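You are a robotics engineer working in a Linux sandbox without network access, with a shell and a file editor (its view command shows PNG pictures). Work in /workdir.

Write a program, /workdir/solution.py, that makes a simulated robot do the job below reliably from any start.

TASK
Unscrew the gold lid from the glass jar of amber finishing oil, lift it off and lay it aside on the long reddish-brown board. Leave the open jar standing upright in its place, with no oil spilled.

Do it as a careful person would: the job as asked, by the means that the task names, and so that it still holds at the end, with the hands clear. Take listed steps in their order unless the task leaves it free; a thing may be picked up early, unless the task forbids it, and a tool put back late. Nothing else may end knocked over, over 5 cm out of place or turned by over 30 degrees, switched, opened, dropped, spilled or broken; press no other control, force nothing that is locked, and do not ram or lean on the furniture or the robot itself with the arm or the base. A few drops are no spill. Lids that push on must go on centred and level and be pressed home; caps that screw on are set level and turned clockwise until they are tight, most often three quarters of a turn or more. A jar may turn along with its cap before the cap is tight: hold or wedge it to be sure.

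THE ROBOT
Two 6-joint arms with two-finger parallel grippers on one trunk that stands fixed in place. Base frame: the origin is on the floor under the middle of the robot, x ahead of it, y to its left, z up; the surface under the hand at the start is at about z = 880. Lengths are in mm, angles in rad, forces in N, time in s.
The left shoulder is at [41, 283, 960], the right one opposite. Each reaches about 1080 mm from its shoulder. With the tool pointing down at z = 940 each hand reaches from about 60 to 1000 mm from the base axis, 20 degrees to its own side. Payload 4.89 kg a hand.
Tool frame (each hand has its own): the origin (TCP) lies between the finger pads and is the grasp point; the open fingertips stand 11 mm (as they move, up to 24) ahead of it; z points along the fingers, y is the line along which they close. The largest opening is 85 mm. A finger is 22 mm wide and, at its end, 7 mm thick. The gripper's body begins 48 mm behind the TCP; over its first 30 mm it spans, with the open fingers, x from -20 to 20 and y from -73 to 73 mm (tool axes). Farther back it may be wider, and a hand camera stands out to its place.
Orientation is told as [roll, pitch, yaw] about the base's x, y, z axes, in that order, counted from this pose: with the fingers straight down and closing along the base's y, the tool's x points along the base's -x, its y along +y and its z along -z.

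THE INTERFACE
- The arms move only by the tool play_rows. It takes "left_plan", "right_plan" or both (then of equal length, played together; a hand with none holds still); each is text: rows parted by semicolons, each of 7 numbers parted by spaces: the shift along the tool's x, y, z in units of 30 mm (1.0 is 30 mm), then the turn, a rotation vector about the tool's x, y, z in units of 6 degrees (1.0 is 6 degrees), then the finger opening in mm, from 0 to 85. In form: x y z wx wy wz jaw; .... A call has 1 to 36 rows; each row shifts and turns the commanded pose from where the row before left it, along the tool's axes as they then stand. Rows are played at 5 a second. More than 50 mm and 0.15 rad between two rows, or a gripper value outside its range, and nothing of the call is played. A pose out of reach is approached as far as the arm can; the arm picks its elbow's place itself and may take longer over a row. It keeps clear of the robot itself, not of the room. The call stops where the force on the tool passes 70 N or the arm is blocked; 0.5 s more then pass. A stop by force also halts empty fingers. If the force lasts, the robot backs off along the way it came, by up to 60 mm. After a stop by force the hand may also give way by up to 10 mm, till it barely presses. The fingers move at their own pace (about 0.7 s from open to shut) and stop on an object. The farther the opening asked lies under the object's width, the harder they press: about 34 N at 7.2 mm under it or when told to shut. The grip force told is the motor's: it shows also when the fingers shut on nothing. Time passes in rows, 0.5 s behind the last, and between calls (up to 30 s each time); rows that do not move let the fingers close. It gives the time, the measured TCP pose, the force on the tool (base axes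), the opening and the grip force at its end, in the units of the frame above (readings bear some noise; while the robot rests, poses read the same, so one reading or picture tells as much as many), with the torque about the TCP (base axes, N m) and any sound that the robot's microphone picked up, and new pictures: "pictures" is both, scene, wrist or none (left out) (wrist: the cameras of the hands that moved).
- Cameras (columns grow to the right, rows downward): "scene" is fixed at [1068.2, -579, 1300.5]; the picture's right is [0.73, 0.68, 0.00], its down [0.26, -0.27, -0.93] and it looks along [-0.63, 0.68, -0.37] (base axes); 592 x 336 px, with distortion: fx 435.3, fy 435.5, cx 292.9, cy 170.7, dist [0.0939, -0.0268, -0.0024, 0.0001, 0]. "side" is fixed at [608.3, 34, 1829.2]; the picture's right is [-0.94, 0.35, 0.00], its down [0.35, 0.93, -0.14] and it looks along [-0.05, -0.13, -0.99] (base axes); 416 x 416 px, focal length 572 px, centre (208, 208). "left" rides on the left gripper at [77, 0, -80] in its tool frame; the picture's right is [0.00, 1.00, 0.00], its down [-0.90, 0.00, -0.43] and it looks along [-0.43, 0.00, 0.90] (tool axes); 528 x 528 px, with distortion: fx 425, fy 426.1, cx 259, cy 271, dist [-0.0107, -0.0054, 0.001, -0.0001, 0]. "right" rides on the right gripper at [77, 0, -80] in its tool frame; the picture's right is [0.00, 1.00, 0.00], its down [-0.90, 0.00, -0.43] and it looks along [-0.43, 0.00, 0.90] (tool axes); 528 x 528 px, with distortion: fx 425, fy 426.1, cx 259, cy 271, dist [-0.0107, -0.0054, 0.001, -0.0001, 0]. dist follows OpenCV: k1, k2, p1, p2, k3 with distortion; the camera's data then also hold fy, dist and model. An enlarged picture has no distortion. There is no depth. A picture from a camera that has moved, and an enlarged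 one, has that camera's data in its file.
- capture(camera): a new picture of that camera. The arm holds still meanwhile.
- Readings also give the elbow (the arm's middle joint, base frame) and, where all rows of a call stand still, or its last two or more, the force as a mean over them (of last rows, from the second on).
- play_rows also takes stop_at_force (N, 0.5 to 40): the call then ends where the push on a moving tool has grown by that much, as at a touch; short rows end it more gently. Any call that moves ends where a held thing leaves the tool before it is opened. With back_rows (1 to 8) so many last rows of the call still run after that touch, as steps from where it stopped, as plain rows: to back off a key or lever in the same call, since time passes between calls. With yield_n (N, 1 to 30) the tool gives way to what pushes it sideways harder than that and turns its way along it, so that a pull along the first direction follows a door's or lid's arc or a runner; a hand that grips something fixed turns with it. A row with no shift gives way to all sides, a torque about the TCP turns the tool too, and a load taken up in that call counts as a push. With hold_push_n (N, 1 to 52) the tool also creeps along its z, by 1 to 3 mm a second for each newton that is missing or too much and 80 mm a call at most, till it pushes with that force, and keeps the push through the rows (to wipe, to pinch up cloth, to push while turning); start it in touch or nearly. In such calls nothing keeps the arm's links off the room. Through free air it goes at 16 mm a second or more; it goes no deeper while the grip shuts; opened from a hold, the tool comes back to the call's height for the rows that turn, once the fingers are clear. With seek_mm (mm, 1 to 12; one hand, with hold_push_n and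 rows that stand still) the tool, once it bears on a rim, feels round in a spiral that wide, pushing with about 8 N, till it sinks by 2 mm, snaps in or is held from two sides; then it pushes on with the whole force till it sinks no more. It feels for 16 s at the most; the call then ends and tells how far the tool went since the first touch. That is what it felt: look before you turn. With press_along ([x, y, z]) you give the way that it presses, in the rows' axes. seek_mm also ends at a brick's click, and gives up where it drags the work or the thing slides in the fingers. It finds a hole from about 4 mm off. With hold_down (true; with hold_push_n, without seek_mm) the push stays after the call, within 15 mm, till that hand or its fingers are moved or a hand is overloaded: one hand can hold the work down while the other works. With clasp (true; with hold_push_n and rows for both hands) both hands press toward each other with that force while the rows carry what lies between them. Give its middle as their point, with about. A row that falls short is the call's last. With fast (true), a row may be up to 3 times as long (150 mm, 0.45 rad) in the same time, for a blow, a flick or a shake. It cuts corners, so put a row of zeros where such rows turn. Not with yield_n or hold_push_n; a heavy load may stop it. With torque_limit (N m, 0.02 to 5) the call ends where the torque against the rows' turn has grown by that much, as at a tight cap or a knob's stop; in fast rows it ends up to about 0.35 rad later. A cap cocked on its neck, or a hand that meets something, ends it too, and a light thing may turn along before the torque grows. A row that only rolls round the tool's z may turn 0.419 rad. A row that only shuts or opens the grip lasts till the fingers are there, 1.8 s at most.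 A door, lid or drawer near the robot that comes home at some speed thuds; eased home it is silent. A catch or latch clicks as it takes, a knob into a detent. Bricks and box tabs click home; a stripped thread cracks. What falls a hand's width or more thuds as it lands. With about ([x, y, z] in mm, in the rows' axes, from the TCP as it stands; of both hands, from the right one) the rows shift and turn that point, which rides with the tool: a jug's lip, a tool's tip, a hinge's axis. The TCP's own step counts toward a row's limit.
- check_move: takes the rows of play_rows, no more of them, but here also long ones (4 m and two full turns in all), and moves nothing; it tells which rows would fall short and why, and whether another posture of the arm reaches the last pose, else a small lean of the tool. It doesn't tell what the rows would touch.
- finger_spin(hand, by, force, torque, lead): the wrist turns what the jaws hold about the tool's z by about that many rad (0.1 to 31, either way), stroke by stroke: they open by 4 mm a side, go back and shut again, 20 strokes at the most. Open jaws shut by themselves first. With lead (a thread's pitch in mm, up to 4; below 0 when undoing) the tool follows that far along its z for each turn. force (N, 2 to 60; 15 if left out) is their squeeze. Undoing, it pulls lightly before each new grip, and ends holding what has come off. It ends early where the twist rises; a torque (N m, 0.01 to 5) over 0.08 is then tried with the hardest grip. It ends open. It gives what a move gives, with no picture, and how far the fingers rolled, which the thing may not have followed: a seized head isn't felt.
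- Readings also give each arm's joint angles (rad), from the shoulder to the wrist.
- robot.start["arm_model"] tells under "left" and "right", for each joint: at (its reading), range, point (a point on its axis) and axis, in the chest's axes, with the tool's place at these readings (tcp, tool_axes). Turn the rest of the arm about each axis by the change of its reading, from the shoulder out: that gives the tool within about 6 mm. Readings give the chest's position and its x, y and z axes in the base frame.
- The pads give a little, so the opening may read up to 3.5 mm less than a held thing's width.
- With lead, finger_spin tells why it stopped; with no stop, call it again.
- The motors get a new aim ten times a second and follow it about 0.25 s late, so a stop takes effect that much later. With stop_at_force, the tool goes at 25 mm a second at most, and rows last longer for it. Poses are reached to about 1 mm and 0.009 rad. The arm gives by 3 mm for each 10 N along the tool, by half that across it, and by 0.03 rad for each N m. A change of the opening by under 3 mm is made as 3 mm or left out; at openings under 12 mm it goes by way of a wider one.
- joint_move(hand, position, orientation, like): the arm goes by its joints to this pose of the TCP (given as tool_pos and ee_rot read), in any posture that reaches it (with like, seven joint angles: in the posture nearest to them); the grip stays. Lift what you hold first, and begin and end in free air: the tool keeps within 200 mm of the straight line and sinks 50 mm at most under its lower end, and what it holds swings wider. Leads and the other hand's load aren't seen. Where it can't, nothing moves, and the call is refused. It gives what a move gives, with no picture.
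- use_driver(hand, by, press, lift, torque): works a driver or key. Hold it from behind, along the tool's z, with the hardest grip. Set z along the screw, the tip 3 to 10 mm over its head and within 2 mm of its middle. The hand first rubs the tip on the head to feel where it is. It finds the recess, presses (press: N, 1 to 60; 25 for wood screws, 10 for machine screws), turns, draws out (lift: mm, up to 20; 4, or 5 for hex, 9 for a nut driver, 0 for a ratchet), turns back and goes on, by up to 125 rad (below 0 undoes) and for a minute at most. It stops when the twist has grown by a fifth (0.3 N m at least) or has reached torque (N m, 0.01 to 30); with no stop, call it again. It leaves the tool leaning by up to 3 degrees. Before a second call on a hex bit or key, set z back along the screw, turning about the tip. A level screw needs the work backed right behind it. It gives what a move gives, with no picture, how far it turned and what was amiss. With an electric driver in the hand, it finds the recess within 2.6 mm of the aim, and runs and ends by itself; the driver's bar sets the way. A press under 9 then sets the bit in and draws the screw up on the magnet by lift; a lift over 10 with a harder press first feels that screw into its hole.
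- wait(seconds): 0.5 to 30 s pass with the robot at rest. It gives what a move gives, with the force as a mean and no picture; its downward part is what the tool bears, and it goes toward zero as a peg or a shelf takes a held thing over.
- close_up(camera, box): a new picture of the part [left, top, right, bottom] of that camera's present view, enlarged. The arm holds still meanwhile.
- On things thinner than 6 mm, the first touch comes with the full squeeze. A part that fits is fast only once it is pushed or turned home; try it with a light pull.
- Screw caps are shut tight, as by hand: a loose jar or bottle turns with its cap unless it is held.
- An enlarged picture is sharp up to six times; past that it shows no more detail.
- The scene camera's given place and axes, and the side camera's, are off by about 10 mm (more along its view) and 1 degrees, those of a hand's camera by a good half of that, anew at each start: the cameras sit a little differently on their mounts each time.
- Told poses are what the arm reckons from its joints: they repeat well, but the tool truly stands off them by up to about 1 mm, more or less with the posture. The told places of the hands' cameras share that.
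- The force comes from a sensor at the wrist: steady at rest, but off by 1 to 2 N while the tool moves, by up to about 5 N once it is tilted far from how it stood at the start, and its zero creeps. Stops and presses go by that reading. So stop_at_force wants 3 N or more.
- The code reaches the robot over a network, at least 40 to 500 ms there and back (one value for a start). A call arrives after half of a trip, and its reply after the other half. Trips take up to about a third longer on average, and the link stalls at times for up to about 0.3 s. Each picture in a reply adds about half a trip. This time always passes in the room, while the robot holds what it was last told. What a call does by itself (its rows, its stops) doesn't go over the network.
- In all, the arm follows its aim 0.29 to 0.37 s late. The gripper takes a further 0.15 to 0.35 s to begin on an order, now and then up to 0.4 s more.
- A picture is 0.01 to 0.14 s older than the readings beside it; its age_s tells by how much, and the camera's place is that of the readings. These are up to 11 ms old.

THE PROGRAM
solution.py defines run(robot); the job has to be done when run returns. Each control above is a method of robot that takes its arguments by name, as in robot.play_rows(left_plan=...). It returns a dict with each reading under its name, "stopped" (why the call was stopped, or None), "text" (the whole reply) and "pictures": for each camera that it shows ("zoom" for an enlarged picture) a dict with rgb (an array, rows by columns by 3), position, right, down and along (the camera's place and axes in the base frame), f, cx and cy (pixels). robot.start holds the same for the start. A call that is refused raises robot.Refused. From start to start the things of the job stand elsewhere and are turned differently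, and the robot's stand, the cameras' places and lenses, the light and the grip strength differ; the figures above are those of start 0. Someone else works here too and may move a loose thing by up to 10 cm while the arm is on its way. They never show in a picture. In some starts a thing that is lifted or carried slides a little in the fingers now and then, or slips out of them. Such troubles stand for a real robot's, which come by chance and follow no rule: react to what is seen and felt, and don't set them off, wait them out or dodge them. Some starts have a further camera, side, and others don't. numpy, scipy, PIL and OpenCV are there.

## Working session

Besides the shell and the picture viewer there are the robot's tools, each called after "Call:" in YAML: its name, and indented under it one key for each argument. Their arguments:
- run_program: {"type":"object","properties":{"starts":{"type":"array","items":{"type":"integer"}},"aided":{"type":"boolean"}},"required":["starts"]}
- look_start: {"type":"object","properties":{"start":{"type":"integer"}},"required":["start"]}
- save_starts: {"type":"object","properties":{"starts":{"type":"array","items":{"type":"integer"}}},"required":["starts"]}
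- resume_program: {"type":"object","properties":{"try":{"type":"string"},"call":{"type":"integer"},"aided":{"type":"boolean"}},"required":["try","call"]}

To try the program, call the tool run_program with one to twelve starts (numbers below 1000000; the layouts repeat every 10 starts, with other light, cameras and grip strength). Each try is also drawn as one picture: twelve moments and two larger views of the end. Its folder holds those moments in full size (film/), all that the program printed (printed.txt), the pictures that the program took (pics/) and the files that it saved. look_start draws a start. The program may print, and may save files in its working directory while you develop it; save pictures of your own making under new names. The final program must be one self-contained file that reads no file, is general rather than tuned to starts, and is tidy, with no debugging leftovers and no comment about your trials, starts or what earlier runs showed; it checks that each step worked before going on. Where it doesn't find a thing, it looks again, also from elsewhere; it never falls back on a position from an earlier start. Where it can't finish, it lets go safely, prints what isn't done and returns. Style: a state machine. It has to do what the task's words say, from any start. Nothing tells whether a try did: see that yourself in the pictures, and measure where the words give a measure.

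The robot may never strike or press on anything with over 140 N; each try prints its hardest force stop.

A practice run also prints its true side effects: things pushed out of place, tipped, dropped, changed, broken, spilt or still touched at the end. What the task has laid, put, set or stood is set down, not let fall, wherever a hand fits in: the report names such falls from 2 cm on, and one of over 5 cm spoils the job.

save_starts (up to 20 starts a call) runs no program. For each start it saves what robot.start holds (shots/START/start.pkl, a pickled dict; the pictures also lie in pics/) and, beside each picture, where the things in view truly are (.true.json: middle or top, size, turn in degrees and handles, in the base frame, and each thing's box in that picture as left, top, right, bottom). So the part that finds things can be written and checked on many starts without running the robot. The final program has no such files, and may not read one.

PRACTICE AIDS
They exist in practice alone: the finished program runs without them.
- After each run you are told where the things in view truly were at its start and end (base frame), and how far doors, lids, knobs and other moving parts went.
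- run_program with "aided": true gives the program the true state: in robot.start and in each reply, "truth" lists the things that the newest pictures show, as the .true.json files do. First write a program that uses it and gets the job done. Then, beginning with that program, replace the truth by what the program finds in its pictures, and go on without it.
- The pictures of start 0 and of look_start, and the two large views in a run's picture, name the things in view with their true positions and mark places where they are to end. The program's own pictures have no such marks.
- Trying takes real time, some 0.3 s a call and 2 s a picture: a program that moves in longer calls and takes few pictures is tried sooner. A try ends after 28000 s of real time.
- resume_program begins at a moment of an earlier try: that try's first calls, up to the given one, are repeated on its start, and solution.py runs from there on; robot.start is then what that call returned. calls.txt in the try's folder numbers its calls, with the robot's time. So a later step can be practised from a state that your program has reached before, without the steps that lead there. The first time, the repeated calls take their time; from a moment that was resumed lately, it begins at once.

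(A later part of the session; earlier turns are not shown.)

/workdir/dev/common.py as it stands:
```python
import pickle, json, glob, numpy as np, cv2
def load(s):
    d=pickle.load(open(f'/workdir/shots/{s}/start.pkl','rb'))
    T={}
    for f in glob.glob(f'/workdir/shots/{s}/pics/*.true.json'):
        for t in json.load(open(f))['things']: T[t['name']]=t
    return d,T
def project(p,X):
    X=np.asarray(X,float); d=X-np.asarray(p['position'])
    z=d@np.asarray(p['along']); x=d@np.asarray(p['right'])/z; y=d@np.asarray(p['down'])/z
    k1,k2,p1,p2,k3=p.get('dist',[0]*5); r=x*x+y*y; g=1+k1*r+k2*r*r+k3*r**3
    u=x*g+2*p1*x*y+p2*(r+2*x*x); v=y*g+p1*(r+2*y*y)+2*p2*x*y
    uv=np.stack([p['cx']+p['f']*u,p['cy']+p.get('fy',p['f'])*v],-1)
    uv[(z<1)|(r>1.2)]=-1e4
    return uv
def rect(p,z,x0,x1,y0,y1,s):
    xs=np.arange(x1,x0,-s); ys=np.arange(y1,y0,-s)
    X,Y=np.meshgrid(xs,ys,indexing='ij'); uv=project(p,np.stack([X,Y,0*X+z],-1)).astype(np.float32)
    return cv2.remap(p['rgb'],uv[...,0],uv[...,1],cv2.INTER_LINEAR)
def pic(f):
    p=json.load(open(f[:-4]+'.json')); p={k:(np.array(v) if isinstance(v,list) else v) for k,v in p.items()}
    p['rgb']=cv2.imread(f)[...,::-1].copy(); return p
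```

```bash
mkdir -p /workdir/dev/src; cd /workdir/dev; cat > src/00_head.py <<'E'
"""Unscrew the gold lid from the oil jar and lay it on the reddish-brown board.

One hand holds the jar from the side, where it stands. The other undoes the
lid from above, stroke by stroke, lifts it off and sets it down by feel. The
jar, the board and the wall are found with the hand cameras, and which hand
does what follows from where they are. Lengths are in mm, angles in rad.
"""
from collections import namedtuple

import cv2
import numpy as np
from scipy import ndimage
from scipy.spatial.transform import Rotation

# The things of the job.
BENCH_Z = 880.0
CLUTTER_Z = BENCH_Z + 32        # boards, blocks and the dish stay below this
LID_Z = BENCH_Z + 113           # top of the lid on the shut jar
LID_RADIUS = 34.0
RIM_RADIUS = 33.5               # of the bevelled rim that shows in pictures
LID_HEIGHT = 14.0
BOARD_Z = BENCH_Z + 19
BOARD_LENGTH = 360.0
BOARD_WIDTH = 80.0

UP = np.array([0.0, 0.0, 1.0])
TOOL_DOWN = np.diag([-1.0, 1.0, -1.0])
E
cat > src/10_geom.py <<'E'


# ---------------------------------------------------------------- geometry

def unit(v):
    return np.asarray(v, float) / np.linalg.norm(v)


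def heading(angle):
    return np.array([np.cos(angle), np.sin(angle), 0.0])


def bearing(v):
    return np.arctan2(v[1], v[0])


def wrap(angle):
    return (angle + np.pi) % (2 * np.pi) - np.pi


def at_height(point, z):
    return np.array([point[0], point[1], z], float)


def apart(a, b):
    """Distance between two points, seen from above."""
    return np.hypot(a[0] - b[0], a[1] - b[1])


def turn(axis, angle):
    x, y, z = axis
    k = np.array([[0, -z, y], [z, 0, -x], [-y, x, 0]])
    return np.eye(3) + np.sin(angle) * k + (1 - np.cos(angle)) * k @ k


def rotvec(matrix):
    return Rotation.from_matrix(matrix).as_rotvec()
E
cat > src/20_see.py <<'E'


# ------------------------------------------------------------------ seeing

Wall = namedtuple("Wall", "normal offset")
Board = namedtuple("Board", "centre axis length")
Disc = namedtuple("Disc", "centre share")


class View:
    """A hand camera's picture, as brightness, redness and blueness.

    The tones are logarithms, and the two colours are counted from the bench's
    wood, which takes out the exposure and the camera's colour cast.
    """

    def __init__(self, picture, shift=0.0, wood=None):
        self.origin = np.asarray(picture["position"], float) + shift
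        self.axes = np.array([picture[k] for k in ("right", "down", "along")], float)
        self.focal = np.array([picture["f"], picture.get("fy", picture["f"])], float)
        self.middle = np.array([picture["cx"], picture["cy"]], float)
        self.dist = np.asarray(picture.get("dist", np.zeros(5)), float)
        red, green, blue = np.log(picture["rgb"].astype(np.float32) + 8).transpose(2, 0, 1)
        tone = np.dstack([green, red - green, blue - green])
        self.wood = self.wood_tone(tone) if wood is None else wood
        self.tone = tone - self.wood

    @staticmethod
    def wood_tone(tone):
        """The usual colour of the warm pixels in the middle of the picture."""
        rows, cols = tone.shape[:2]
        part = cv2.blur(tone, (5, 5))[rows // 8:rows * 5 // 8, cols // 5:cols * 4 // 5]
        warmth = part[..., 1] - part[..., 2]
        wood = np.median(part[warmth > np.percentile(warmth, 75) - 0.25], axis=0)
        return wood * np.float32([0, 1, 1])

    def project(self, points):
        local = (points - self.origin) @ self.axes.T
        depth = np.maximum(local[..., 2], 1e-3)
        x, y = local[..., 0] / depth, local[..., 1] / depth
        k1, k2, p1, p2, k3 = self.dist
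        r2 = np.minimum(x * x + y * y, 2.0)
        radial = 1 + r2 * (k1 + r2 * (k2 + r2 * k3))
        bent = np.stack([x * radial + 2 * p1 * x * y + p2 * (r2 + 2 * x * x),
                         y * radial + 2 * p2 * x * y + p1 * (r2 + 2 * y * y)], -1)
        return np.where((r2 < 2.0)[..., None], bent * self.focal + self.middle, -99.0)

    def rays(self, pixels):
        """Directions through these pixels, in the camera's axes."""
        flat = ((pixels - self.middle) / self.focal).reshape(-1, 1, 2)
        straight = cv2.undistortPoints(flat, np.eye(3), self.dist).reshape(-1, 2)
        return np.column_stack([straight, np.ones(len(straight))])

    def cast(self, pixels, z):
        """Where these pixels lie on the level plane at height z."""
        rays = self.rays(pixels) @ self.axes
        return self.origin + rays * (z - self.origin[2]) / np.minimum(rays[:, 2:], -0.05)

    def sample(self, points):
        """The tones at a grid of points, and which of them are in the picture."""
        pixels = self.project(points).astype(np.float32)
        limit = np.array(self.tone.shape[1::-1]) - 2
        inside = ((pixels >= 1) & (pixels <= limit)).all(-1)
        tones = cv2.remap(self.tone, pixels, None, cv2.INTER_LINEAR,
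                          borderMode=cv2.BORDER_REPLICATE)
        return tones, inside


def level_grid(centre, half, step):
    ticks = np.arange(-int(half / step), int(half / step) + 1) * step
    x, y = np.meshgrid(ticks, ticks)
    return centre + np.dstack([x, y, np.zeros_like(x)])


EDGE_WEIGHTS = np.float32([1.0, 3.0, 2.5])


def is_gold(tones):
    red, blue = tones[..., 1], tones[..., 2]
    return (red + blue < -0.05) & (red < 0.045) & (blue > -0.27) & (blue < 0.1)


def lid_scores(view, grid, step, radii):
    """For each radius, how much each grid point looks like a gold disc's middle."""
    tones, inside = view.sample(grid)
    smooth = cv2.GaussianBlur(tones, (0, 0), 1.0)
    gy, gx = np.gradient(smooth * EDGE_WEIGHTS, axis=(0, 1))
    weight = inside / ((gx * gx + gy * gy).sum(-1) + 0.025 ** 2)
    straight, slanted = (gx * gx - gy * gy).sum(-1) * weight, (2 * gx * gy).sum(-1) * weight
    gold = (is_gold(cv2.GaussianBlur(tones, (0, 0), 2.0)) & inside).astype(np.float32)
    scores = []
    for radius in np.asarray(radii) / step:
        y, x = np.mgrid[(slice(-int(radius) - 3, int(radius) + 4),) * 2]
        ring = np.exp(-0.5 * (np.hypot(x, y) - radius) ** 2)
        ring = ring / ring.sum() * np.exp(2j * np.arctan2(y, x))
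        face = np.hypot(x, y) < 0.85 * radius
        rim = (cv2.filter2D(straight, -1, ring.real, borderType=cv2.BORDER_CONSTANT)
               + cv2.filter2D(slanted, -1, ring.imag, borderType=cv2.BORDER_CONSTANT))
        colour = cv2.filter2D(gold, -1, face / face.sum(), borderType=cv2.BORDER_CONSTANT)
        scores.append(rim * (0.4 + 0.6 * colour))
    return np.array(scores)


def lid_candidates(views, centre, least=0.3):
    """Places on centre's level that look like the lid in these views, best first."""
    step = 1.5
    grid = level_grid(centre, 520, step)
    radii = RIM_RADIUS * np.array([0.98, 1.02])
    maps = np.array([lid_scores(view, grid, step, radii).max(0) for view in views])
    near = np.array([ndimage.maximum_filter(m, 25) for m in maps])
    total = 0.6 * maps.max(0) + 0.4 * near.mean(0)
    peaks = np.argwhere((total == ndimage.maximum_filter(total, 41)) & (total > least))
    found = [Disc(grid[i, j], float(total[i, j])) for i, j in peaks]
    return sorted(found, key=lambda disc: -disc.share)[:3]


def fit_lid(view, guess, reach, scales=(0.94, 1.06)):
    """Measure the middle of the lid's top near guess; its size gives its height.

    Returns a Disc with the share of the rim that was seen, or None.
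    """
    step = 0.8
    grid = level_grid(guess, reach + RIM_RADIUS * scales[1] + 5, step)
    radii = np.arange(RIM_RADIUS * scales[0], RIM_RADIUS * scales[1], step)
    scores = lid_scores(view, grid, step, radii)
    k, i, j = np.unravel_index(scores.argmax(), scores.shape)
    if scores[k, i, j] < 0.35:
        return None
    centre, radius = grid[i, j], radii[k]
    spokes = np.array([heading(a) for a in np.linspace(0, 2 * np.pi, 120, endpoint=False)])
    design = np.column_stack([spokes[:, :2], np.ones(len(spokes))])
    for band in (3.0, 2.0):
        ticks = np.arange(-band - 2, band + 2.01, 0.1)
        tones, inside = view.sample(centre + spokes[:, None] * (radius + ticks)[:, None])
        slope = ndimage.gaussian_filter(tones * EDGE_WEIGHTS, (0.7, 5, 0), order=(0, 1, 0))
        slope = np.linalg.norm(slope, axis=-1) * (np.abs(ticks) <= band) / 0.1
        miss = ticks[slope.argmax(1)]
        seen = inside.all(1) & (slope.max(1) > 0.04)
        change = np.zeros(3)
        for _ in range(8):
            weight = seen / np.hypot(1, (miss - design @ change) / 0.6)
            change = np.linalg.lstsq(design * weight[:, None], miss * weight, rcond=None)[0]
        centre, radius = centre + at_height(change, 0), radius + change[2]
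    share = np.mean(seen & (np.abs(miss - design @ change) < 1.2))
    if share < 0.5:
        return None
    return Disc(view.origin + (centre - view.origin) * RIM_RADIUS / radius, share)


def find_board(view, least_length):
    """The middle line of as much of the reddish-brown board's top as shows."""
    step = 1.5
    grid = level_grid(view.cast(view.middle[None], BOARD_Z)[0], 560, step)
    tones, inside = view.sample(grid)
    tones = cv2.GaussianBlur(tones, (0, 0), 1.0)
    red = inside & (tones[..., 1] > 0.14) & (tones[..., 1] + 0.7 * tones[..., 2] > 0.07)
    red = ndimage.binary_opening(ndimage.binary_fill_holes(red), iterations=3)
    labels, count = ndimage.label(red)
    areas = np.bincount(labels.ravel())[1:]
    for label in np.argsort(-areas)[:min(count, 3)] + 1:
        points = grid[labels == label]
        _, (a, b), angle = cv2.minAreaRect(points[:, :2].astype(np.float32))
        if max(a, b) < least_length or not 60 < min(a, b) < 115:
            continue
        axis = heading(np.radians(angle + (0 if a > b else 90)))
        board = board_line(view, points, axis)
        if board is not None and least_length <= board.length < BOARD_LENGTH + 50:
            return board
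    return None


def board_line(view, points, axis):
    """Fit the board's middle line to the slices where both long edges show."""
    across = np.cross(UP, axis)
    along, side = (points - view.origin) @ axis, (points - view.origin) @ across
    # A side face that is turned to the camera shows too, down to the bench.
    foot = (view.origin[2] - BENCH_Z) / (view.origin[2] - BOARD_Z)

    def top_span(values):
        return max(values.min(), values.min() * foot), min(values.max(), values.max() * foot)

    slices = []
    for start in np.arange(along.min(), along.max(), 6.0):
        part = side[(along >= start) & (along < start + 6)]
        low, high = top_span(part) if len(part) else (0, 0)
        if abs(high - low - BOARD_WIDTH) < 9:
            slices.append((start + 3, (low + high) / 2, high - low))
    if len(slices) < 8:
        return None
    slices = np.array(slices)
    slices = slices[np.abs(slices[:, 2] - np.median(slices[:, 2])) <= max(2.5, slices[:, 2].std())]
    slope, offset = np.polyfit(slices[:, 0], slices[:, 1], 1)
    first, last = top_span(along)
    half_way = (first + last) / 2
    centre = view.origin + axis * half_way + across * (offset + slope * half_way)
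    return Board(at_height(centre, BOARD_Z), unit(axis + slope * across), last - first)


def find_wall(view):
    """The wall behind the bench: the longest line with wood before it and none beyond.

    Returns the wall and the number of pixels that bear it out, or None.
    """
    tones = cv2.GaussianBlur(view.tone, (0, 0), 1.5)
    wood = cv2.medianBlur((tones[..., 2] - tones[..., 1] < 0.17).astype(np.uint8), 7) > 0
    border = wood & ~ndimage.binary_erosion(wood, border_value=1)
    pixels = np.argwhere(border)[:, ::-1].astype(float)
    if len(pixels) < 100:
        return None
    edge = view.cast(pixels, BENCH_Z)
    area = view.cast(np.argwhere(wood[::6, ::6])[:, ::-1] * 6.0, BENCH_Z)
    best = None
    for angle in np.radians(np.arange(-135, 135, 0.5)):
        normal = heading(angle)
        offset, votes = commonest(edge @ normal, 8.0)
        if votes > (best[1] if best else 100) and np.mean(area @ normal > offset + 15) < 0.03:
            best = Wall(normal, offset), votes
    if best is None:
        return None
    (normal, offset), votes = best
    # The bench stands off the wall; the line where the floor ends tells how far.
    gaps = view.cast(pixels, 0.0) @ normal - offset
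    gaps = gaps[(np.abs(edge @ normal - offset) > 12) & (gaps > 0) & (gaps < 120)]
    gap, seen = commonest(gaps, 14.0) if len(gaps) else (0.0, 0)
    return Wall(normal, offset + (gap if seen > 40 else 0.0)), votes + 10 * seen


def commonest(values, width):
    """The mean of the fullest window of that width, and how many values it holds."""
    values = np.sort(values)
    counts = np.searchsorted(values, values + width) - np.arange(len(values))
    first = counts.argmax()
    return values[first:first + counts[first]].mean(), counts[first]
E
cat > t_see.py <<'E'
from common import *
import time
exec(''.join(open(f).read() for f in sorted(glob.glob('src/[012]*.py'))))
np.set_printoptions(precision=1,suppress=True,linewidth=220)
for s in range(10):
    d,T=load(s); j=np.array(T['oil jar lid']['centre'])+[0,0,7]; b=np.array(T['cherry board']['centre'])+[0,0,10]; u=heading(np.radians(T['cherry board']['yaw'])); wl=np.array(T['waxing block']['centre'])@unit([1,1,0])+170
    fs=sorted(glob.glob(f'../runs/003_start{s}/pics/00[1-9]*.png')); V=[View(pic(f)) for f in fs[:2]]
    t=time.time(); c=lid_candidates(V,np.array([620,0,993.]),.2); t1=time.time()-t
    print(s,'cand',[((x.centre-j)[:2],round(x.share,2)) for x in c],'%.1fs'%t1)
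    for v in V:
        B=find_board(v,200); W=find_wall(v)
        print('    board',B and np.array([(B.centre-b)@u,(B.centre-b)@np.cross(UP,u),np.degrees(np.arcsin(np.cross(u,B.axis)[2])),B.length]),'wall',W and (np.array([np.degrees(bearing(W[0].normal)),W[0].offset-wl,W[1]])))
    for f in fs[2:]:
        v=View(pic(f),wood=V['right' in f].wood); t=time.time(); D=fit_lid(v,j+[5,-4,0],110); print('    fit',D and (D.centre-j,round(D.share,2)),'%.1fs'%(time.time()-t))
E
python3 t_see.py | sed 's/array//g; s/np.float64//g'
```

```text
0 cand [(([-5.,  6.]), 0.9), (([-278. ,   61.5]), 0.25), (([-275. ,  -43.5]), 0.25)] 0.4s
    board [  3.1   6.1  -0.9 355.3] wall [  45.    -8.5 1609. ]
    board [  0.8  -1.5   0.1 358.8] wall [  45.5  -14.7 1516. ]
    fit (([-0.5,  1.1,  3.9]), (1.0)) 0.1s
    fit (([-0.8, -1.9,  2.9]), (0.97)) 0.1s
1 cand [(([-8.5,  4.5]), 0.89), (([-154. ,  172.5]), 0.27), (([258.5, -84. ]), 0.26)] 0.4s
    board [ -0.3  11.   -0.2 357.7] wall [ 45.  -78.7 663. ]
    board [  5.8  18.    0.5 359.8] wall [  44.5  -18.5 1013. ]
    fit (([-4.9, 10.6,  1.2]), (0.88)) 0.1s
    fit (([-9.4, -9.2,  1.6]), (0.95)) 0.1s
2 cand [(([-10. ,   1.5]), 0.9), (([-106.,  144.]), 0.27), (([-95.5,  55.5]), 0.26)] 0.4s
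    board [ -9.4  12.6   0.7 352.6] wall [  44.5  -38.4 1232. ]
    board [  7.    1.5  -0.1 362.9] wall [  44.5   -8.7 1451. ]
    fit (([1.3, 5.4, 5.6]), (0.96)) 0.1s
    fit (([-5.6, -1.2,  5.6]), (0.97)) 0.1s
3 cand [(([-1.5,  3.5]), 0.84), (([-205.5,  -79. ]), 0.25), (([-207.,   17.]), 0.24)] 0.4s
    board [-24.5  -1.3   2.4 303.2] wall [  44.5  -12.7 1868. ]
    board [-22.7  -3.3   0.3 324.3] wall [  45.5   -0.8 1687. ]
    fit (([-0.4,  3.4, -2.3]), (0.94)) 0.1s
    fit (([-2.5, -0.1, -3.2]), (0.98)) 0.1s
4 cand [(([ -5., -10.]), 0.88), (([-75.5, 156.5]), 0.26), (([ 337. , -104.5]), 0.25)] 0.4s
    board [-14.   -2.6  -0.7 351.1] wall [  44.   -25.4 1414. ]
    board [ -5.9   5.8   0.2 356.6] wall [  45.   -20.5 1475. ]
    fit (([-5.2, -0.5, -0.5]), (0.98)) 0.1s
    fit (([ 1.7, -4.8,  0.8]), (0.94)) 0.1s
5 cand [(([-6.,  0.]), 0.88), (([-255. ,  -55.5]), 0.24), (([-261. , -142.5]), 0.23)] 0.4s
    board [ -3.3  -8.2  -0.6 361.4] wall [  44.5  -10.6 2106. ]
    board [ -0.9   8.5  -0.4 355.6] wall [  44.5   -4.8 2071. ]
    fit (([-1.5, -3.7,  8.4]), (1.0)) 0.1s
    fit (([-0.9,  1.9,  7.3]), (1.0)) 0.1s
6 cand [(([-7. ,  8.5]), 0.82), (([-26.5, 176.5]), 0.26), (([-28.,  82.]), 0.24)] 0.4s
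    board [  3.4 -12.7   0.2 350.4] wall [ 44.5 -10.9 887. ]
    board [  8.3  -8.    0.2 353.6] wall [  44.   -15.6 1028. ]
    fit (([-4.1,  2.2, -5.1]), (0.94)) 0.1s
    fit (([ 2.4, -5. , -2.3]), (0.86)) 0.1s
7 cand [(([-0.5, -1. ]), 0.82), (([ 14.5, 143. ]), 0.27), (([ 436. , -128.5]), 0.24)] 0.4s
    board [ -7.2  -3.2   0.4 362.8] wall [  45.5    4.2 1183. ]
    board [ -3.5   3.2  -0.4 365.9] wall [  45.5   -9.3 1234. ]
    fit (([-2. , -0.8, 11.5]), (0.96)) 0.1s
    fit (([ 4.2, -1. , 11.9]), (0.94)) 0.1s
8 cand [(([-5.5,  7. ]), 0.9), (([-137.5,  161.5]), 0.26), (([ 287., -104.]), 0.26)] 0.4s
    board [  1.9  10.4  -1.2 352.5] wall [  45.    -6.1 1272. ]
    board [ 10.   -0.7  -0.7 357.2] wall [  45.5    4.8 1891. ]
    fit (([ 6.6,  4.6, -5.7]), (0.95)) 0.1s
    fit (([-6.8,  3.5, -5.7]), (0.98)) 0.1s
9 cand [(([-6.5,  6. ]), 0.87), (([-179.,   39.]), 0.25), (([-188.,  -57.]), 0.25)] 0.4s
    board [  6.2   7.9  -0.2 349.1] wall [  45.   -15.8 1855. ]
    board [  4.5  14.    0.3 353.8] wall [  45.   -19.4 1558. ]
    fit (([-0.7,  8.9, -6.1]), (0.97)) 0.1s
    fit (([-4.9, -4.5, -5.8]), (0.98)) 0.1s
```

```bash
cd /workdir/dev; python3 -c "
from common import *
exec(''.join(open(f).read() for f in sorted(glob.glob('src/[012]*.py'))))
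d,T=load(0); print(View(d['pictures']['scene']).cast(np.array([[143.,168]]),797))
d,T=load(3); print(View(d['pictures']['scene']).cast(np.array([[185.,240]])*336/400,797))
d,T=load(1); print(View(d['pictures']['side']).cast(np.array([[975.-705,22]])*d['pictures']['side']['rgb'].shape[0]/400,797))
for s in range(20):
    p=load(s)[0]['pictures']['left']; print(p['rgb'].shape[:2],p['f'],p['cx'],p['cy'],p['dist'][:2],end='; ')
"
cat >> src/00_head.py <<'E'

# How the hands take them.
OPEN, SHUT = 85.0, 0.0
HOLD_Z = BENCH_Z + 65           # where the jar is held
HOLD_TILT = 0.21                # keeps the holding wrist over the clutter
STAND_OFF = 140.0               # the holding hand comes down this far from the jar
WAIT_Z = LID_Z + 50             # and waits at this height till then
GRIP_ABOVE = 5.0                # TCP over the lid's top, so the pads cover its skirt
LOOK_ABOVE = 127.0              # TCP over whatever is measured
LIFT = 25.0
THREAD_LEAD = 3.2 / (2 * np.pi)
HALF_STROKE = np.radians(35)    # more would bring the fingers to the other hand's camera
MOST_TURN = 6 * np.pi


class Trouble(Exception):
    """A step did not go as it should."""
E
cat >> src/10_geom.py <<'E'


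def overhead(angle):
    """Fingers straight down, with the camera standing out toward that bearing."""
    return turn(UP, angle - np.pi) @ TOOL_DOWN


def sideways(angle):
    """Fingers nearly level along that bearing, with the camera on top."""
    z = heading(angle) * np.cos(HOLD_TILT) - UP * np.sin(HOLD_TILT)
    x = heading(angle) * np.sin(HOLD_TILT) + UP * np.cos(HOLD_TILT)
    return np.column_stack([x, np.cross(z, x), z])


def beside(jar, angle, back, z):
    """The holding hand's place, that far back from the jar along its way in."""
    return at_height(jar, z) - back * heading(angle)


def string_of_balls(a, b, radius, count):
    return np.column_stack([np.linspace(a, b, count), np.full(count, radius)])


def gap(balls, others):
    """The least distance between two sets of balls (x, y, z, radius)."""
    return (cdist(balls[:, :3], others[:, :3]) - balls[:, 3:] - others[:, 3]).min()
E
sed -i 's/^from scipy import ndimage/from scipy import ndimage\nfrom scipy.spatial.distance import cdist/' src/00_head.py
cat > src/30_arm.py <<'E'


# -------------------------------------------------------------------- arms

JOINTS = [0, 1, 3, 4, 5, 6]     # the third of the seven readings is no joint
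ELBOW, WRIST, ROLL = 2, 4, 5
OVERHEAD_POSTURE = np.array([0.3, 0.3, 1.5, 1.8, 1.57, 0.0])
SIDEWAYS_POSTURE = np.array([0.4, 0.3, 1.8, 0.4, -1.3, 0.0])
HAND_BALLS = np.array([
    [0, 0, -100, 42], [0, 0, -70, 28],                          # body
    [0, 48, -62, 28], [0, 52, -28, 18], [0, 46, -2, 14],        # fingers
    [0, -48, -62, 28], [0, -52, -28, 18], [0, -46, -2, 14],
    [55, 0, -108, 14], [84, 0, -92, 27]], float)                # camera
MAST = string_of_balls([0, 0, 800], [0, 0, 1800], 45, 26)

Step = namedtuple("Step", "position rotation joints")


class Link:
    """Passes calls to the robot and keeps its newest readings."""

    def __init__(self, robot):
        self.robot = robot
        self.readings = dict(robot.start)

    def call(self, control, **arguments):
        try:
            reply = getattr(self.robot, control)(**arguments)
        except self.robot.Refused as why:
            raise Trouble(f"{control} was refused: {why}") from why
        self.readings.update(reply)
        return reply


class Chain:
    """One arm's kinematics and the room that it takes up."""

    def __init__(self, start, name):
        model = start["arm_model"][name]
        chest, origin = np.array(start["chest axes"]), np.array(start["chest position"])
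        self.zero = np.array(model["at"])[JOINTS]
        self.limits = np.array(model["range"])[JOINTS] + [0.13, -0.13]
        self.points = np.array(model["point"])[JOINTS] @ chest + origin
        self.axes = np.array([unit(a) for a in np.array(model["axis"])[JOINTS] @ chest])
        self.tcp = np.array(model["tcp"]) @ chest + origin
        self.tool = Rotation.from_matrix((np.array(model["tool_axes"]) @ chest).T).as_matrix()
        self.base = self.points[0]

    def forward(self, joints):
        """The tool's position and rotation, and each joint's point and axis."""
        rotation, shift, points, axes = np.eye(3), np.zeros(3), [], []
        for point, axis, angle in zip(self.points, self.axes, joints - self.zero):
            points.append(rotation @ point + shift)
            axes.append(rotation @ axis)
            rotation = rotation @ turn(axis, angle)
            shift = points[-1] - rotation @ point
        return rotation @ self.tcp + shift, rotation @ self.tool, np.array(points), np.array(axes)

    def solve(self, position, rotation, seed):
        """The Step for this pose, in the posture nearest the seed, or None."""
        joints = np.array(seed, float)
        for _ in range(30):
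            tcp, tool, points, axes = self.forward(joints)
            error = np.concatenate([(position - tcp) / 300, rotvec(rotation @ tool.T)])
            if np.abs(error).max() < 3e-4:
                joints[ROLL] = wrap(joints[ROLL])
                within = ((joints > self.limits[:, 0]) & (joints < self.limits[:, 1])).all()
                steady = joints[WRIST] * seed[WRIST] > 0 and abs(np.sin(joints[WRIST])) > 0.25
                return Step(position, rotation, joints) if within and steady else None
            jacobian = np.vstack([np.cross(axes, tcp - points).T / 300, axes.T])
            change = np.linalg.solve(jacobian.T @ jacobian + 1e-4 * np.eye(6), jacobian.T @ error)
            joints += change * min(1.0, 0.4 / np.abs(change).max())
        return None

    def solve_overhead(self, position, angle):
        """The Step with the fingers straight down and the camera toward that bearing."""
        inward = bearing(self.base - position)
        step = self.solve(position, overhead(inward), OVERHEAD_POSTURE)
        return step and self.rolled(step, wrap(angle - inward))

    def rolled(self, step, angle):
        """An overhead Step turned anticlockwise by the last joint, or None."""
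        joints = step.joints.copy()
        sense = np.sign(self.forward(joints)[3][ROLL] @ UP)
        joints[ROLL] = wrap(joints[ROLL] + sense * angle)
        if not self.limits[ROLL, 0] < joints[ROLL] < self.limits[ROLL, 1]:
            return None
        return Step(step.position, turn(UP, angle) @ step.rotation, joints)

    def lookout(self, point, angle):
        """The Step for measuring a point from above, drawn in where reach is short."""
        inward = heading(bearing(self.base - point))
        for back in (0, 15, 30, 45, 55):
            step = self.solve_overhead(point + (LOOK_ABOVE - back / 4) * UP + back * inward, angle)
            if step and step.joints[ELBOW] > 0.5 - back / 170:
                return step
        return None

    def balls(self, joints):
        """Balls that cover the arm; the last ones are the hand's."""
        tcp, tool, points, _ = self.forward(joints)
        wrist = points[5] - 100 * tool[:, 2]
        knee = points[2] + 0.95 * (points[1] - points[0])
        return np.vstack([
            string_of_balls(points[1], knee, 58, 12),
            string_of_balls(knee, points[2], 60, 4),
            string_of_balls(points[2], points[3], 44, 13),
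            string_of_balls(points[3], points[4], 48, 5),
            string_of_balls(points[4], wrist, 48, 4),
            string_of_balls(wrist, tcp - 125 * tool[:, 2], 42, 5),
            np.column_stack([tcp + HAND_BALLS[:, :3] @ tool.T, HAND_BALLS[:, 3]])])

    def sweep(self, steps):
        return np.vstack([self.balls(step.joints) for step in steps])


class Arm(Chain):
    """One arm: its readings, its plain moves and its camera."""

    def __init__(self, link, name):
        super().__init__(link.readings, name)
        self.link, self.name = link, name
        self.jaw = OPEN
        self.camera_error = None    # in tool axes, once measured
        self.wood = None            # the bench's colour to this camera, once seen

    def reading(self, what):
        return np.array(self.link.readings[f"{self.name}_{what}"], float)

    @property
    def position(self):
        return self.reading("tool_pos")

    @property
    def rotation(self):
        return Rotation.from_euler("xyz", self.reading("ee_rot")).as_matrix() @ TOOL_DOWN

    @property
    def now(self):
        return Step(self.position, self.rotation, self.reading("joint angles")[JOINTS])

    @property
    def holding(self):
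        """Whether the fingers press on something as wide as the jar or its lid."""
        return (self.jaw == SHUT and 55 < self.reading("width") < 2 * LID_RADIUS + 5
                and self.reading("grasp_force") > 5)

    def look(self):
        picture = self.link.call("capture", camera=self.name)["pictures"][self.name]
        shift = 0.0 if self.camera_error is None else self.rotation @ self.camera_error
        return View(picture, shift, self.wood)

    def play(self, moves, **options):
        """Play (shift, rotation vector) pairs in tool axes; returns why it stopped, if so."""
        rows = [" ".join(f"{v:.5f}" for v in (*shift / 30, *np.degrees(twist) / 6, self.jaw))
                for shift, twist in moves]
        for first in range(0, len(rows), 36):
            plan = {f"{self.name}_plan": "; ".join(rows[first:first + 36])}
            stopped = self.link.call("play_rows", **plan, **options)["stopped"]
            if stopped:
                return stopped
        return None

    def rest(self, rows=3):
        self.play([(np.zeros(3), np.zeros(3))] * rows)

    def set_jaw(self, opening):
        self.jaw = opening
        self.rest()

    def follow(self, steps, **options):
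        way = [self.now, *steps]
        return self.play([(a.rotation.T @ (b.position - a.position), rotvec(a.rotation.T @ b.rotation))
                          for a, b in zip(way, way[1:])], **options)

    def slide(self, position, rotation=None, pace=20.0, **options):
        """Go straight to a pose close by, at pace mm a row; returns why it stopped, if so."""
        start = self.now
        twist = np.zeros(3) if rotation is None else rotvec(rotation @ start.rotation.T)
        shift = position - start.position
        count = int(max(np.linalg.norm(shift) / pace, np.linalg.norm(twist) / 0.14)) + 1
        return self.follow([Step(start.position + part * shift,
                                 Rotation.from_rotvec(part * twist).as_matrix() @ start.rotation, None)
                            for part in np.arange(1, count + 1) / count], **options)

    def place(self, position, rotation=None, pace=20.0, within=4.0, **options):
        """Slide to a pose and make sure that the tool is there."""
        for _ in range(3):
            stopped = self.slide(position, rotation, pace, **options)
            if stopped:
                raise Trouble(f"the {self.name} hand was stopped: {stopped}")
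            if np.linalg.norm(self.position - position) < within:
                return
        if np.linalg.norm(self.position - position) > 4.0:
            raise Trouble(f"the {self.name} hand fell short of its aim")

    def route(self, start, goal):
        """Steps from start to goal: straight, or by the joints if the wrist has to flip."""
        change = goal.joints - start.joints
        tools = [self.forward(start.joints + part * change)[1] for part in np.linspace(0, 1, 13)]
        swing = 12 * max(np.linalg.norm(rotvec(a.T @ b)) for a, b in zip(tools, tools[1:]))
        count = int(max(np.linalg.norm(goal.position - start.position) / 28, swing / 0.125)) + 1
        steps = [start]
        for part in np.arange(1, count) / count:
            joints = start.joints + part * change
            tcp, tool = self.forward(joints)[:2]
            if flips(start, goal):
                steps.append(Step(tcp, tool, joints))
                continue
            straight = start.position + part * (goal.position - start.position)
            steps.append(self.solve(straight, tool, joints))
            if steps[-1] is None or np.abs(steps[-1].joints - steps[-2].joints).max() > 0.6:
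                return None
        return steps[1:] + [goal]

    def run_route(self, steps):
        goal = steps[-1]
        if flips(self.now, goal):
            angles = Rotation.from_matrix(goal.rotation @ TOOL_DOWN.T).as_euler("xyz")
            stopped = self.link.call("joint_move", hand=self.name, position=goal.position.tolist(),
                                     orientation=angles.tolist(),
                                     like=np.insert(goal.joints, 2, 0.0).tolist())["stopped"]
        else:
            stopped = self.follow(steps)
        if stopped:
            raise Trouble(f"the {self.name} hand was stopped: {stopped}")
        if np.linalg.norm(self.position - goal.position) > 4.0:
            self.place(goal.position, goal.rotation)


def flips(start, goal):
    return start.joints[WRIST] * goal.joints[WRIST] < 0
E
cat > src/40_plan.py <<'E'


# ---------------------------------------------------------------- planning

Plan = namedtuple("Plan", "turner holder approach first last")
WALL_MARGIN, JAR_MARGIN, ROBOT_MARGIN = 5.0, 8.0, 22.0


class Room:
    """What the arms have to keep clear of."""

    def __init__(self):
        self.wall = None
        self.jar = None

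    def wall_gap(self, balls):
        if self.wall is None:
            return np.inf
        return self.wall.offset - (balls[:, :3] @ self.wall.normal + balls[:, 3]).max()

    def jar_gap(self, balls):
        if self.jar is None:
            return np.inf
        out = np.maximum(np.linalg.norm(balls[:, :2] - self.jar[:2], axis=1) - LID_RADIUS, 0)
        return (np.hypot(out, np.maximum(balls[:, 2] - LID_Z, 0)) - balls[:, 3]).min()

    def slack(self, balls, jar=True):
        """How much more room there is than the margins ask for."""
        return min(self.wall_gap(balls) - WALL_MARGIN, gap(balls, MAST) - ROBOT_MARGIN,
                   self.jar_gap(balls) - JAR_MARGIN if jar else np.inf)


def holding_steps(holder, jar, angle):
    """The holding hand at the jar, standing off and waiting above that, or None."""
    steps, seed = [], SIDEWAYS_POSTURE
    for back, z in ((0, HOLD_Z), (STAND_OFF, HOLD_Z), (STAND_OFF, WAIT_Z)):
        step = holder.solve(beside(jar, angle, back, z), sideways(angle), seed)
        if step is None:
            return None
        balls = holder.balls(step.joints)
        upper_arm, forearm_on, wrist_on = balls[:12], balls[16:], balls[33:]
        if ((forearm_on[:, 2] - forearm_on[:, 3]).min() < CLUTTER_Z
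                or gap(upper_arm, wrist_on) < ROBOT_MARGIN):
            return None
        steps.append(step)
        seed = step.joints
    return steps


def longest_stroke(turner, room, grip, angle):
    """The longest run of overhead Steps round that bearing that the wrist and wall allow."""
    runs = [[]]
    for offset in np.linspace(-HALF_STROKE, HALF_STROKE, 15):
        step = turner.rolled(grip, angle + offset - bearing(grip.rotation[:, 0]))
        if step and room.slack(turner.balls(step.joints), jar=False) > 0:
            runs[-1].append(step)
        else:
            runs.append([])
    return max(runs, key=len)


def plan_work(arms, room, board, before=None):
    """Choose which hand holds, from which side, and the other hand's stroke."""
    best, best_score = None, -np.inf
    for turner, holder in (arms, arms[::-1]):
        inward = bearing(turner.base - room.jar)
        grip = turner.solve_overhead(at_height(room.jar, LID_Z + GRIP_ABOVE), inward)
        lookout = turner.lookout(room.jar, inward)
        if not (grip and lookout and turner.solve_overhead(grip.position + (LIFT + 5) * UP, inward)):
            continue
        merit = 40 * min(grip.joints[ELBOW], 0.8) + (200 if plan_laying(turner, room, board) else 0)
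        for angle in bearing(room.jar - holder.base) + np.radians(np.arange(-60, 61, 5)):
            holding = holding_steps(holder, room.jar, angle)
            stroke = longest_stroke(turner, room, grip, angle) if holding else []
            if len(stroke) < 7:
                continue
            held = holder.sweep(holding)
            between = min(gap(held, turner.balls(step.joints)[:-len(HAND_BALLS)])
                          for step in (grip, lookout)) - ROBOT_MARGIN
            slacks = [between, room.slack(held, jar=False), room.slack(turner.sweep(stroke), jar=False)]
            if min(slacks) < 0:
                continue
            score = (merit + np.minimum(slacks, 40).sum() + 3 * len(stroke)
                     + 30 * min(abs(np.sin(step.joints[WRIST])) for step in holding))
            if before and before.holder is holder:
                score += 40 - 20 * abs(wrap(angle - before.approach))
            if score > best_score:
                first, last = (bearing(step.rotation[:, 0]) for step in (stroke[0], stroke[-1]))
                best, best_score = Plan(turner, holder, angle, first, first + wrap(last - first)), score
    return best


def plan_laying(arm, room, board):
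    """The Step from which to measure the best spot for the lid on the board, or None."""
    best, best_score = None, -np.inf
    most = max(board.length / 2 - 70, 0)
    for along in np.linspace(-most, most, 9):
        spot = board.centre + along * board.axis
        for angle in bearing(board.axis) + np.array([0, np.pi]):
            laying = arm.solve_overhead(spot + (LID_HEIGHT + GRIP_ABOVE) * UP, angle)
            # The lid hides what is straight below, so the spot is seen on the camera's side.
            lookout = laying and arm.lookout(spot - 50 * heading(angle), angle)
            if not lookout:
                continue
            slack = room.slack(arm.sweep([laying, lookout]))
            score = (min(slack, 50) + 50 * min(laying.joints[ELBOW], 0.8) - 0.1 * abs(along)
                     + 0.3 * min(apart(spot, room.jar), 170) - 40 * max(abs(laying.joints[ROLL]), 2.5)
                     - 3 * abs(laying.joints[ROLL] - arm.now.joints[ROLL]))
            if slack > 0 and score > best_score:
                best, best_score = lookout, score
    return best


def survey_step(arm, target, side):
    """A high pose on the robot's side from which the hand's camera looks at the target."""
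    position = np.array([np.clip(target[0] - 190, 380, 450), side, BENCH_Z + 450])
    camera, along = np.array([77.0, 0.0, -80.0]), TOOL_DOWN @ unit([-0.43, 0.0, 0.9])
    rotation = TOOL_DOWN
    for _ in range(4):
        sight = unit(target - position - rotation @ camera)
        rotation = Rotation.align_vectors([sight], [along])[0].as_matrix() @ TOOL_DOWN
    return arm.solve(position, rotation, OVERHEAD_POSTURE)


def ways_aside(arm):
    """Steps that take an arm back, up or round its base, the smallest moves first."""
    now = arm.now
    moves = [(swing, back, up) for swing in np.linspace(-1.2, 1.2, 13)
             for back in (0, 90, 180) for up in (0, 100)]
    for swing, back, up in sorted(moves, key=lambda m: 500 * abs(m[0]) + m[1] + m[2])[1:]:
        reach = now.position - arm.base
        reach = reach - back * heading(bearing(reach)) + up * UP
        step = arm.solve(arm.base + turn(UP, swing) @ reach, turn(UP, swing) @ now.rotation, now.joints)
        if step:
            yield step
E
cat > t_plan.py <<'E'
from common import *
import time,sys
exec(''.join(open(f).read() for f in sorted(glob.glob('src/[0-4]*.py'))))
np.set_printoptions(precision=2,suppress=True,linewidth=220)
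class R: pass
for s in range(10):
    d,T=load(s); r=R(); r.start=d; L=Link(r); arms=[Arm(L,'right'),Arm(L,'left')]
    room=Room(); room.jar=at_height(T['oil jar lid']['centre'],LID_Z); n=unit([1,1,0]); room.wall=Wall(n,np.array(T['waxing block']['centre'])@n+150)
    b=Board(at_height(T['cherry board']['centre'],BOARD_Z),heading(np.radians(T['cherry board']['yaw'])),360)
    t=time.time(); p=plan_work(arms,room,b)
    if p is None: print(s,None); continue
    h=holding_steps(p.holder,room.jar,p.approach); l=plan_laying(p.turner,room,b)
    print(s,'turner',p.turner.name,np.degrees([p.approach,p.first,p.last]).round(),h[2].joints,'wall %.0f'%room.wall_gap(p.holder.sweep(h)),l and l.position.round(),l and l.joints[[2,5]],'%.1fs'%(time.time()-t))
E
python3 t_plan.py
```

```text
[[-142.8064317    30.87639998  797.        ]]
[[-122.24350929    2.86324116  797.        ]]
[[-84.47043059  -9.063217   797.        ]]
(528, 528) 425.0 259.0 271.0 [-0.0107 -0.0054]; (528, 528) 425.0 259.0 271.0 [-0.0107 -0.0054]; (528, 528) 425.0 259.0 271.0 [-0.0107 -0.0054]; (528, 528) 425.0 259.0 271.0 [-0.0107 -0.0054]; (528, 528) 425.0 259.0 271.0 [-0.0107 -0.0054]; (528, 528) 425.0 259.0 271.0 [-0.0107 -0.0054]; (528, 528) 425.0 259.0 271.0 [-0.0107 -0.0054]; (528, 528) 425.0 259.0 271.0 [-0.0107 -0.0054]; (528, 528) 425.0 259.0 271.0 [-0.0107 -0.0054]; (528, 528) 425.0 259.0 271.0 [-0.0107 -0.0054]; (528, 528) 425.0 259.0 271.0 [-0.0107 -0.0054]; (528, 528) 425.0 259.0 271.0 [-0.0107 -0.0054]; (528, 528) 425.0 259.0 271.0 [-0.0107 -0.0054]; (528, 528) 425.0 259.0 271.0 [-0.0107 -0.0054]; (528, 528) 425.0 259.0 271.0 [-0.0107 -0.0054]; (528, 528) 425.0 259.0 271.0 [-0.0107 -0.0054]; (528, 528) 425.0 259.0 271.0 [-0.0107 -0.0054]; (528, 528) 425.0 259.0 271.0 [-0.0107 -0.0054]; (528, 528) 425.0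 259.0 271.0 [-0.0107 -0.0054]; (528, 528) 425.0 259.0 271.0 [-0.0107 -0.0054]; 0 turner left [28. -7. 63.] [ 0.32  0.12  1.96  0.29 -1.4  -0.04] wall 158 [ 648. -187. 1018.] [ 0.49 -1.71] 0.8s
1 turner right [-34. -69.   1.] [ 0.56  0.01  2.07  0.31 -1.54 -0.01] wall 246 [ 778.  -29. 1026.] [ 0.67 -0.45] 0.5s
2 turner right [-35. -70.   0.] [ 0.53 -0.15  2.22  0.29 -1.5  -0.02] wall 254 [ 730.   -7. 1026.] [ 0.86 -0.37] 0.5s
3 turner left [29. -6. 64.] [ 0.49  0.07  2.01  0.3  -1.56 -0.  ] wall 172 [ 582. -250. 1018.] [ 0.44 -1.5 ] 0.7s
4 turner left [ 21. -14.  56.] [ 0.44 -0.35  2.36  0.23 -1.65  0.02] wall 387 [ 750.  -85. 1018.] [0.37 1.26] 0.7s
5 turner left [45. 10. 80.] [ 0.53  0.44  1.53  0.18 -1.33 -0.05] wall 107 [ 704. -102. 1026.] [ 0.6  -1.84] 0.3s
6 turner left [26. -9. 61.] [ 0.46 -0.56  2.47  0.13 -1.57  0.  ] wall 440 [ 737.   23. 1026.] [0.88 1.27] 0.4s
7 turner left [32. -3. 67.] [ 0.57 -0.54  2.46  0.13 -1.58  0.  ] wall 441 [ 728.  -56. 1026.] [0.66 0.91] 0.4s
8 turner right [-34. -69.   1.] [ 0.57  0.06  2.03  0.31 -1.55 -0.  ] wall 244 [ 789.  -91. 1026.] [ 0.79 -0.44] 0.6s
9 turner left [29. -6. 64.] [ 0.47 -0.01  2.1   0.31 -1.54 -0.01] wall 205 [ 648. -172. 1026.] [ 0.55 -1.47] 0.5s
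```

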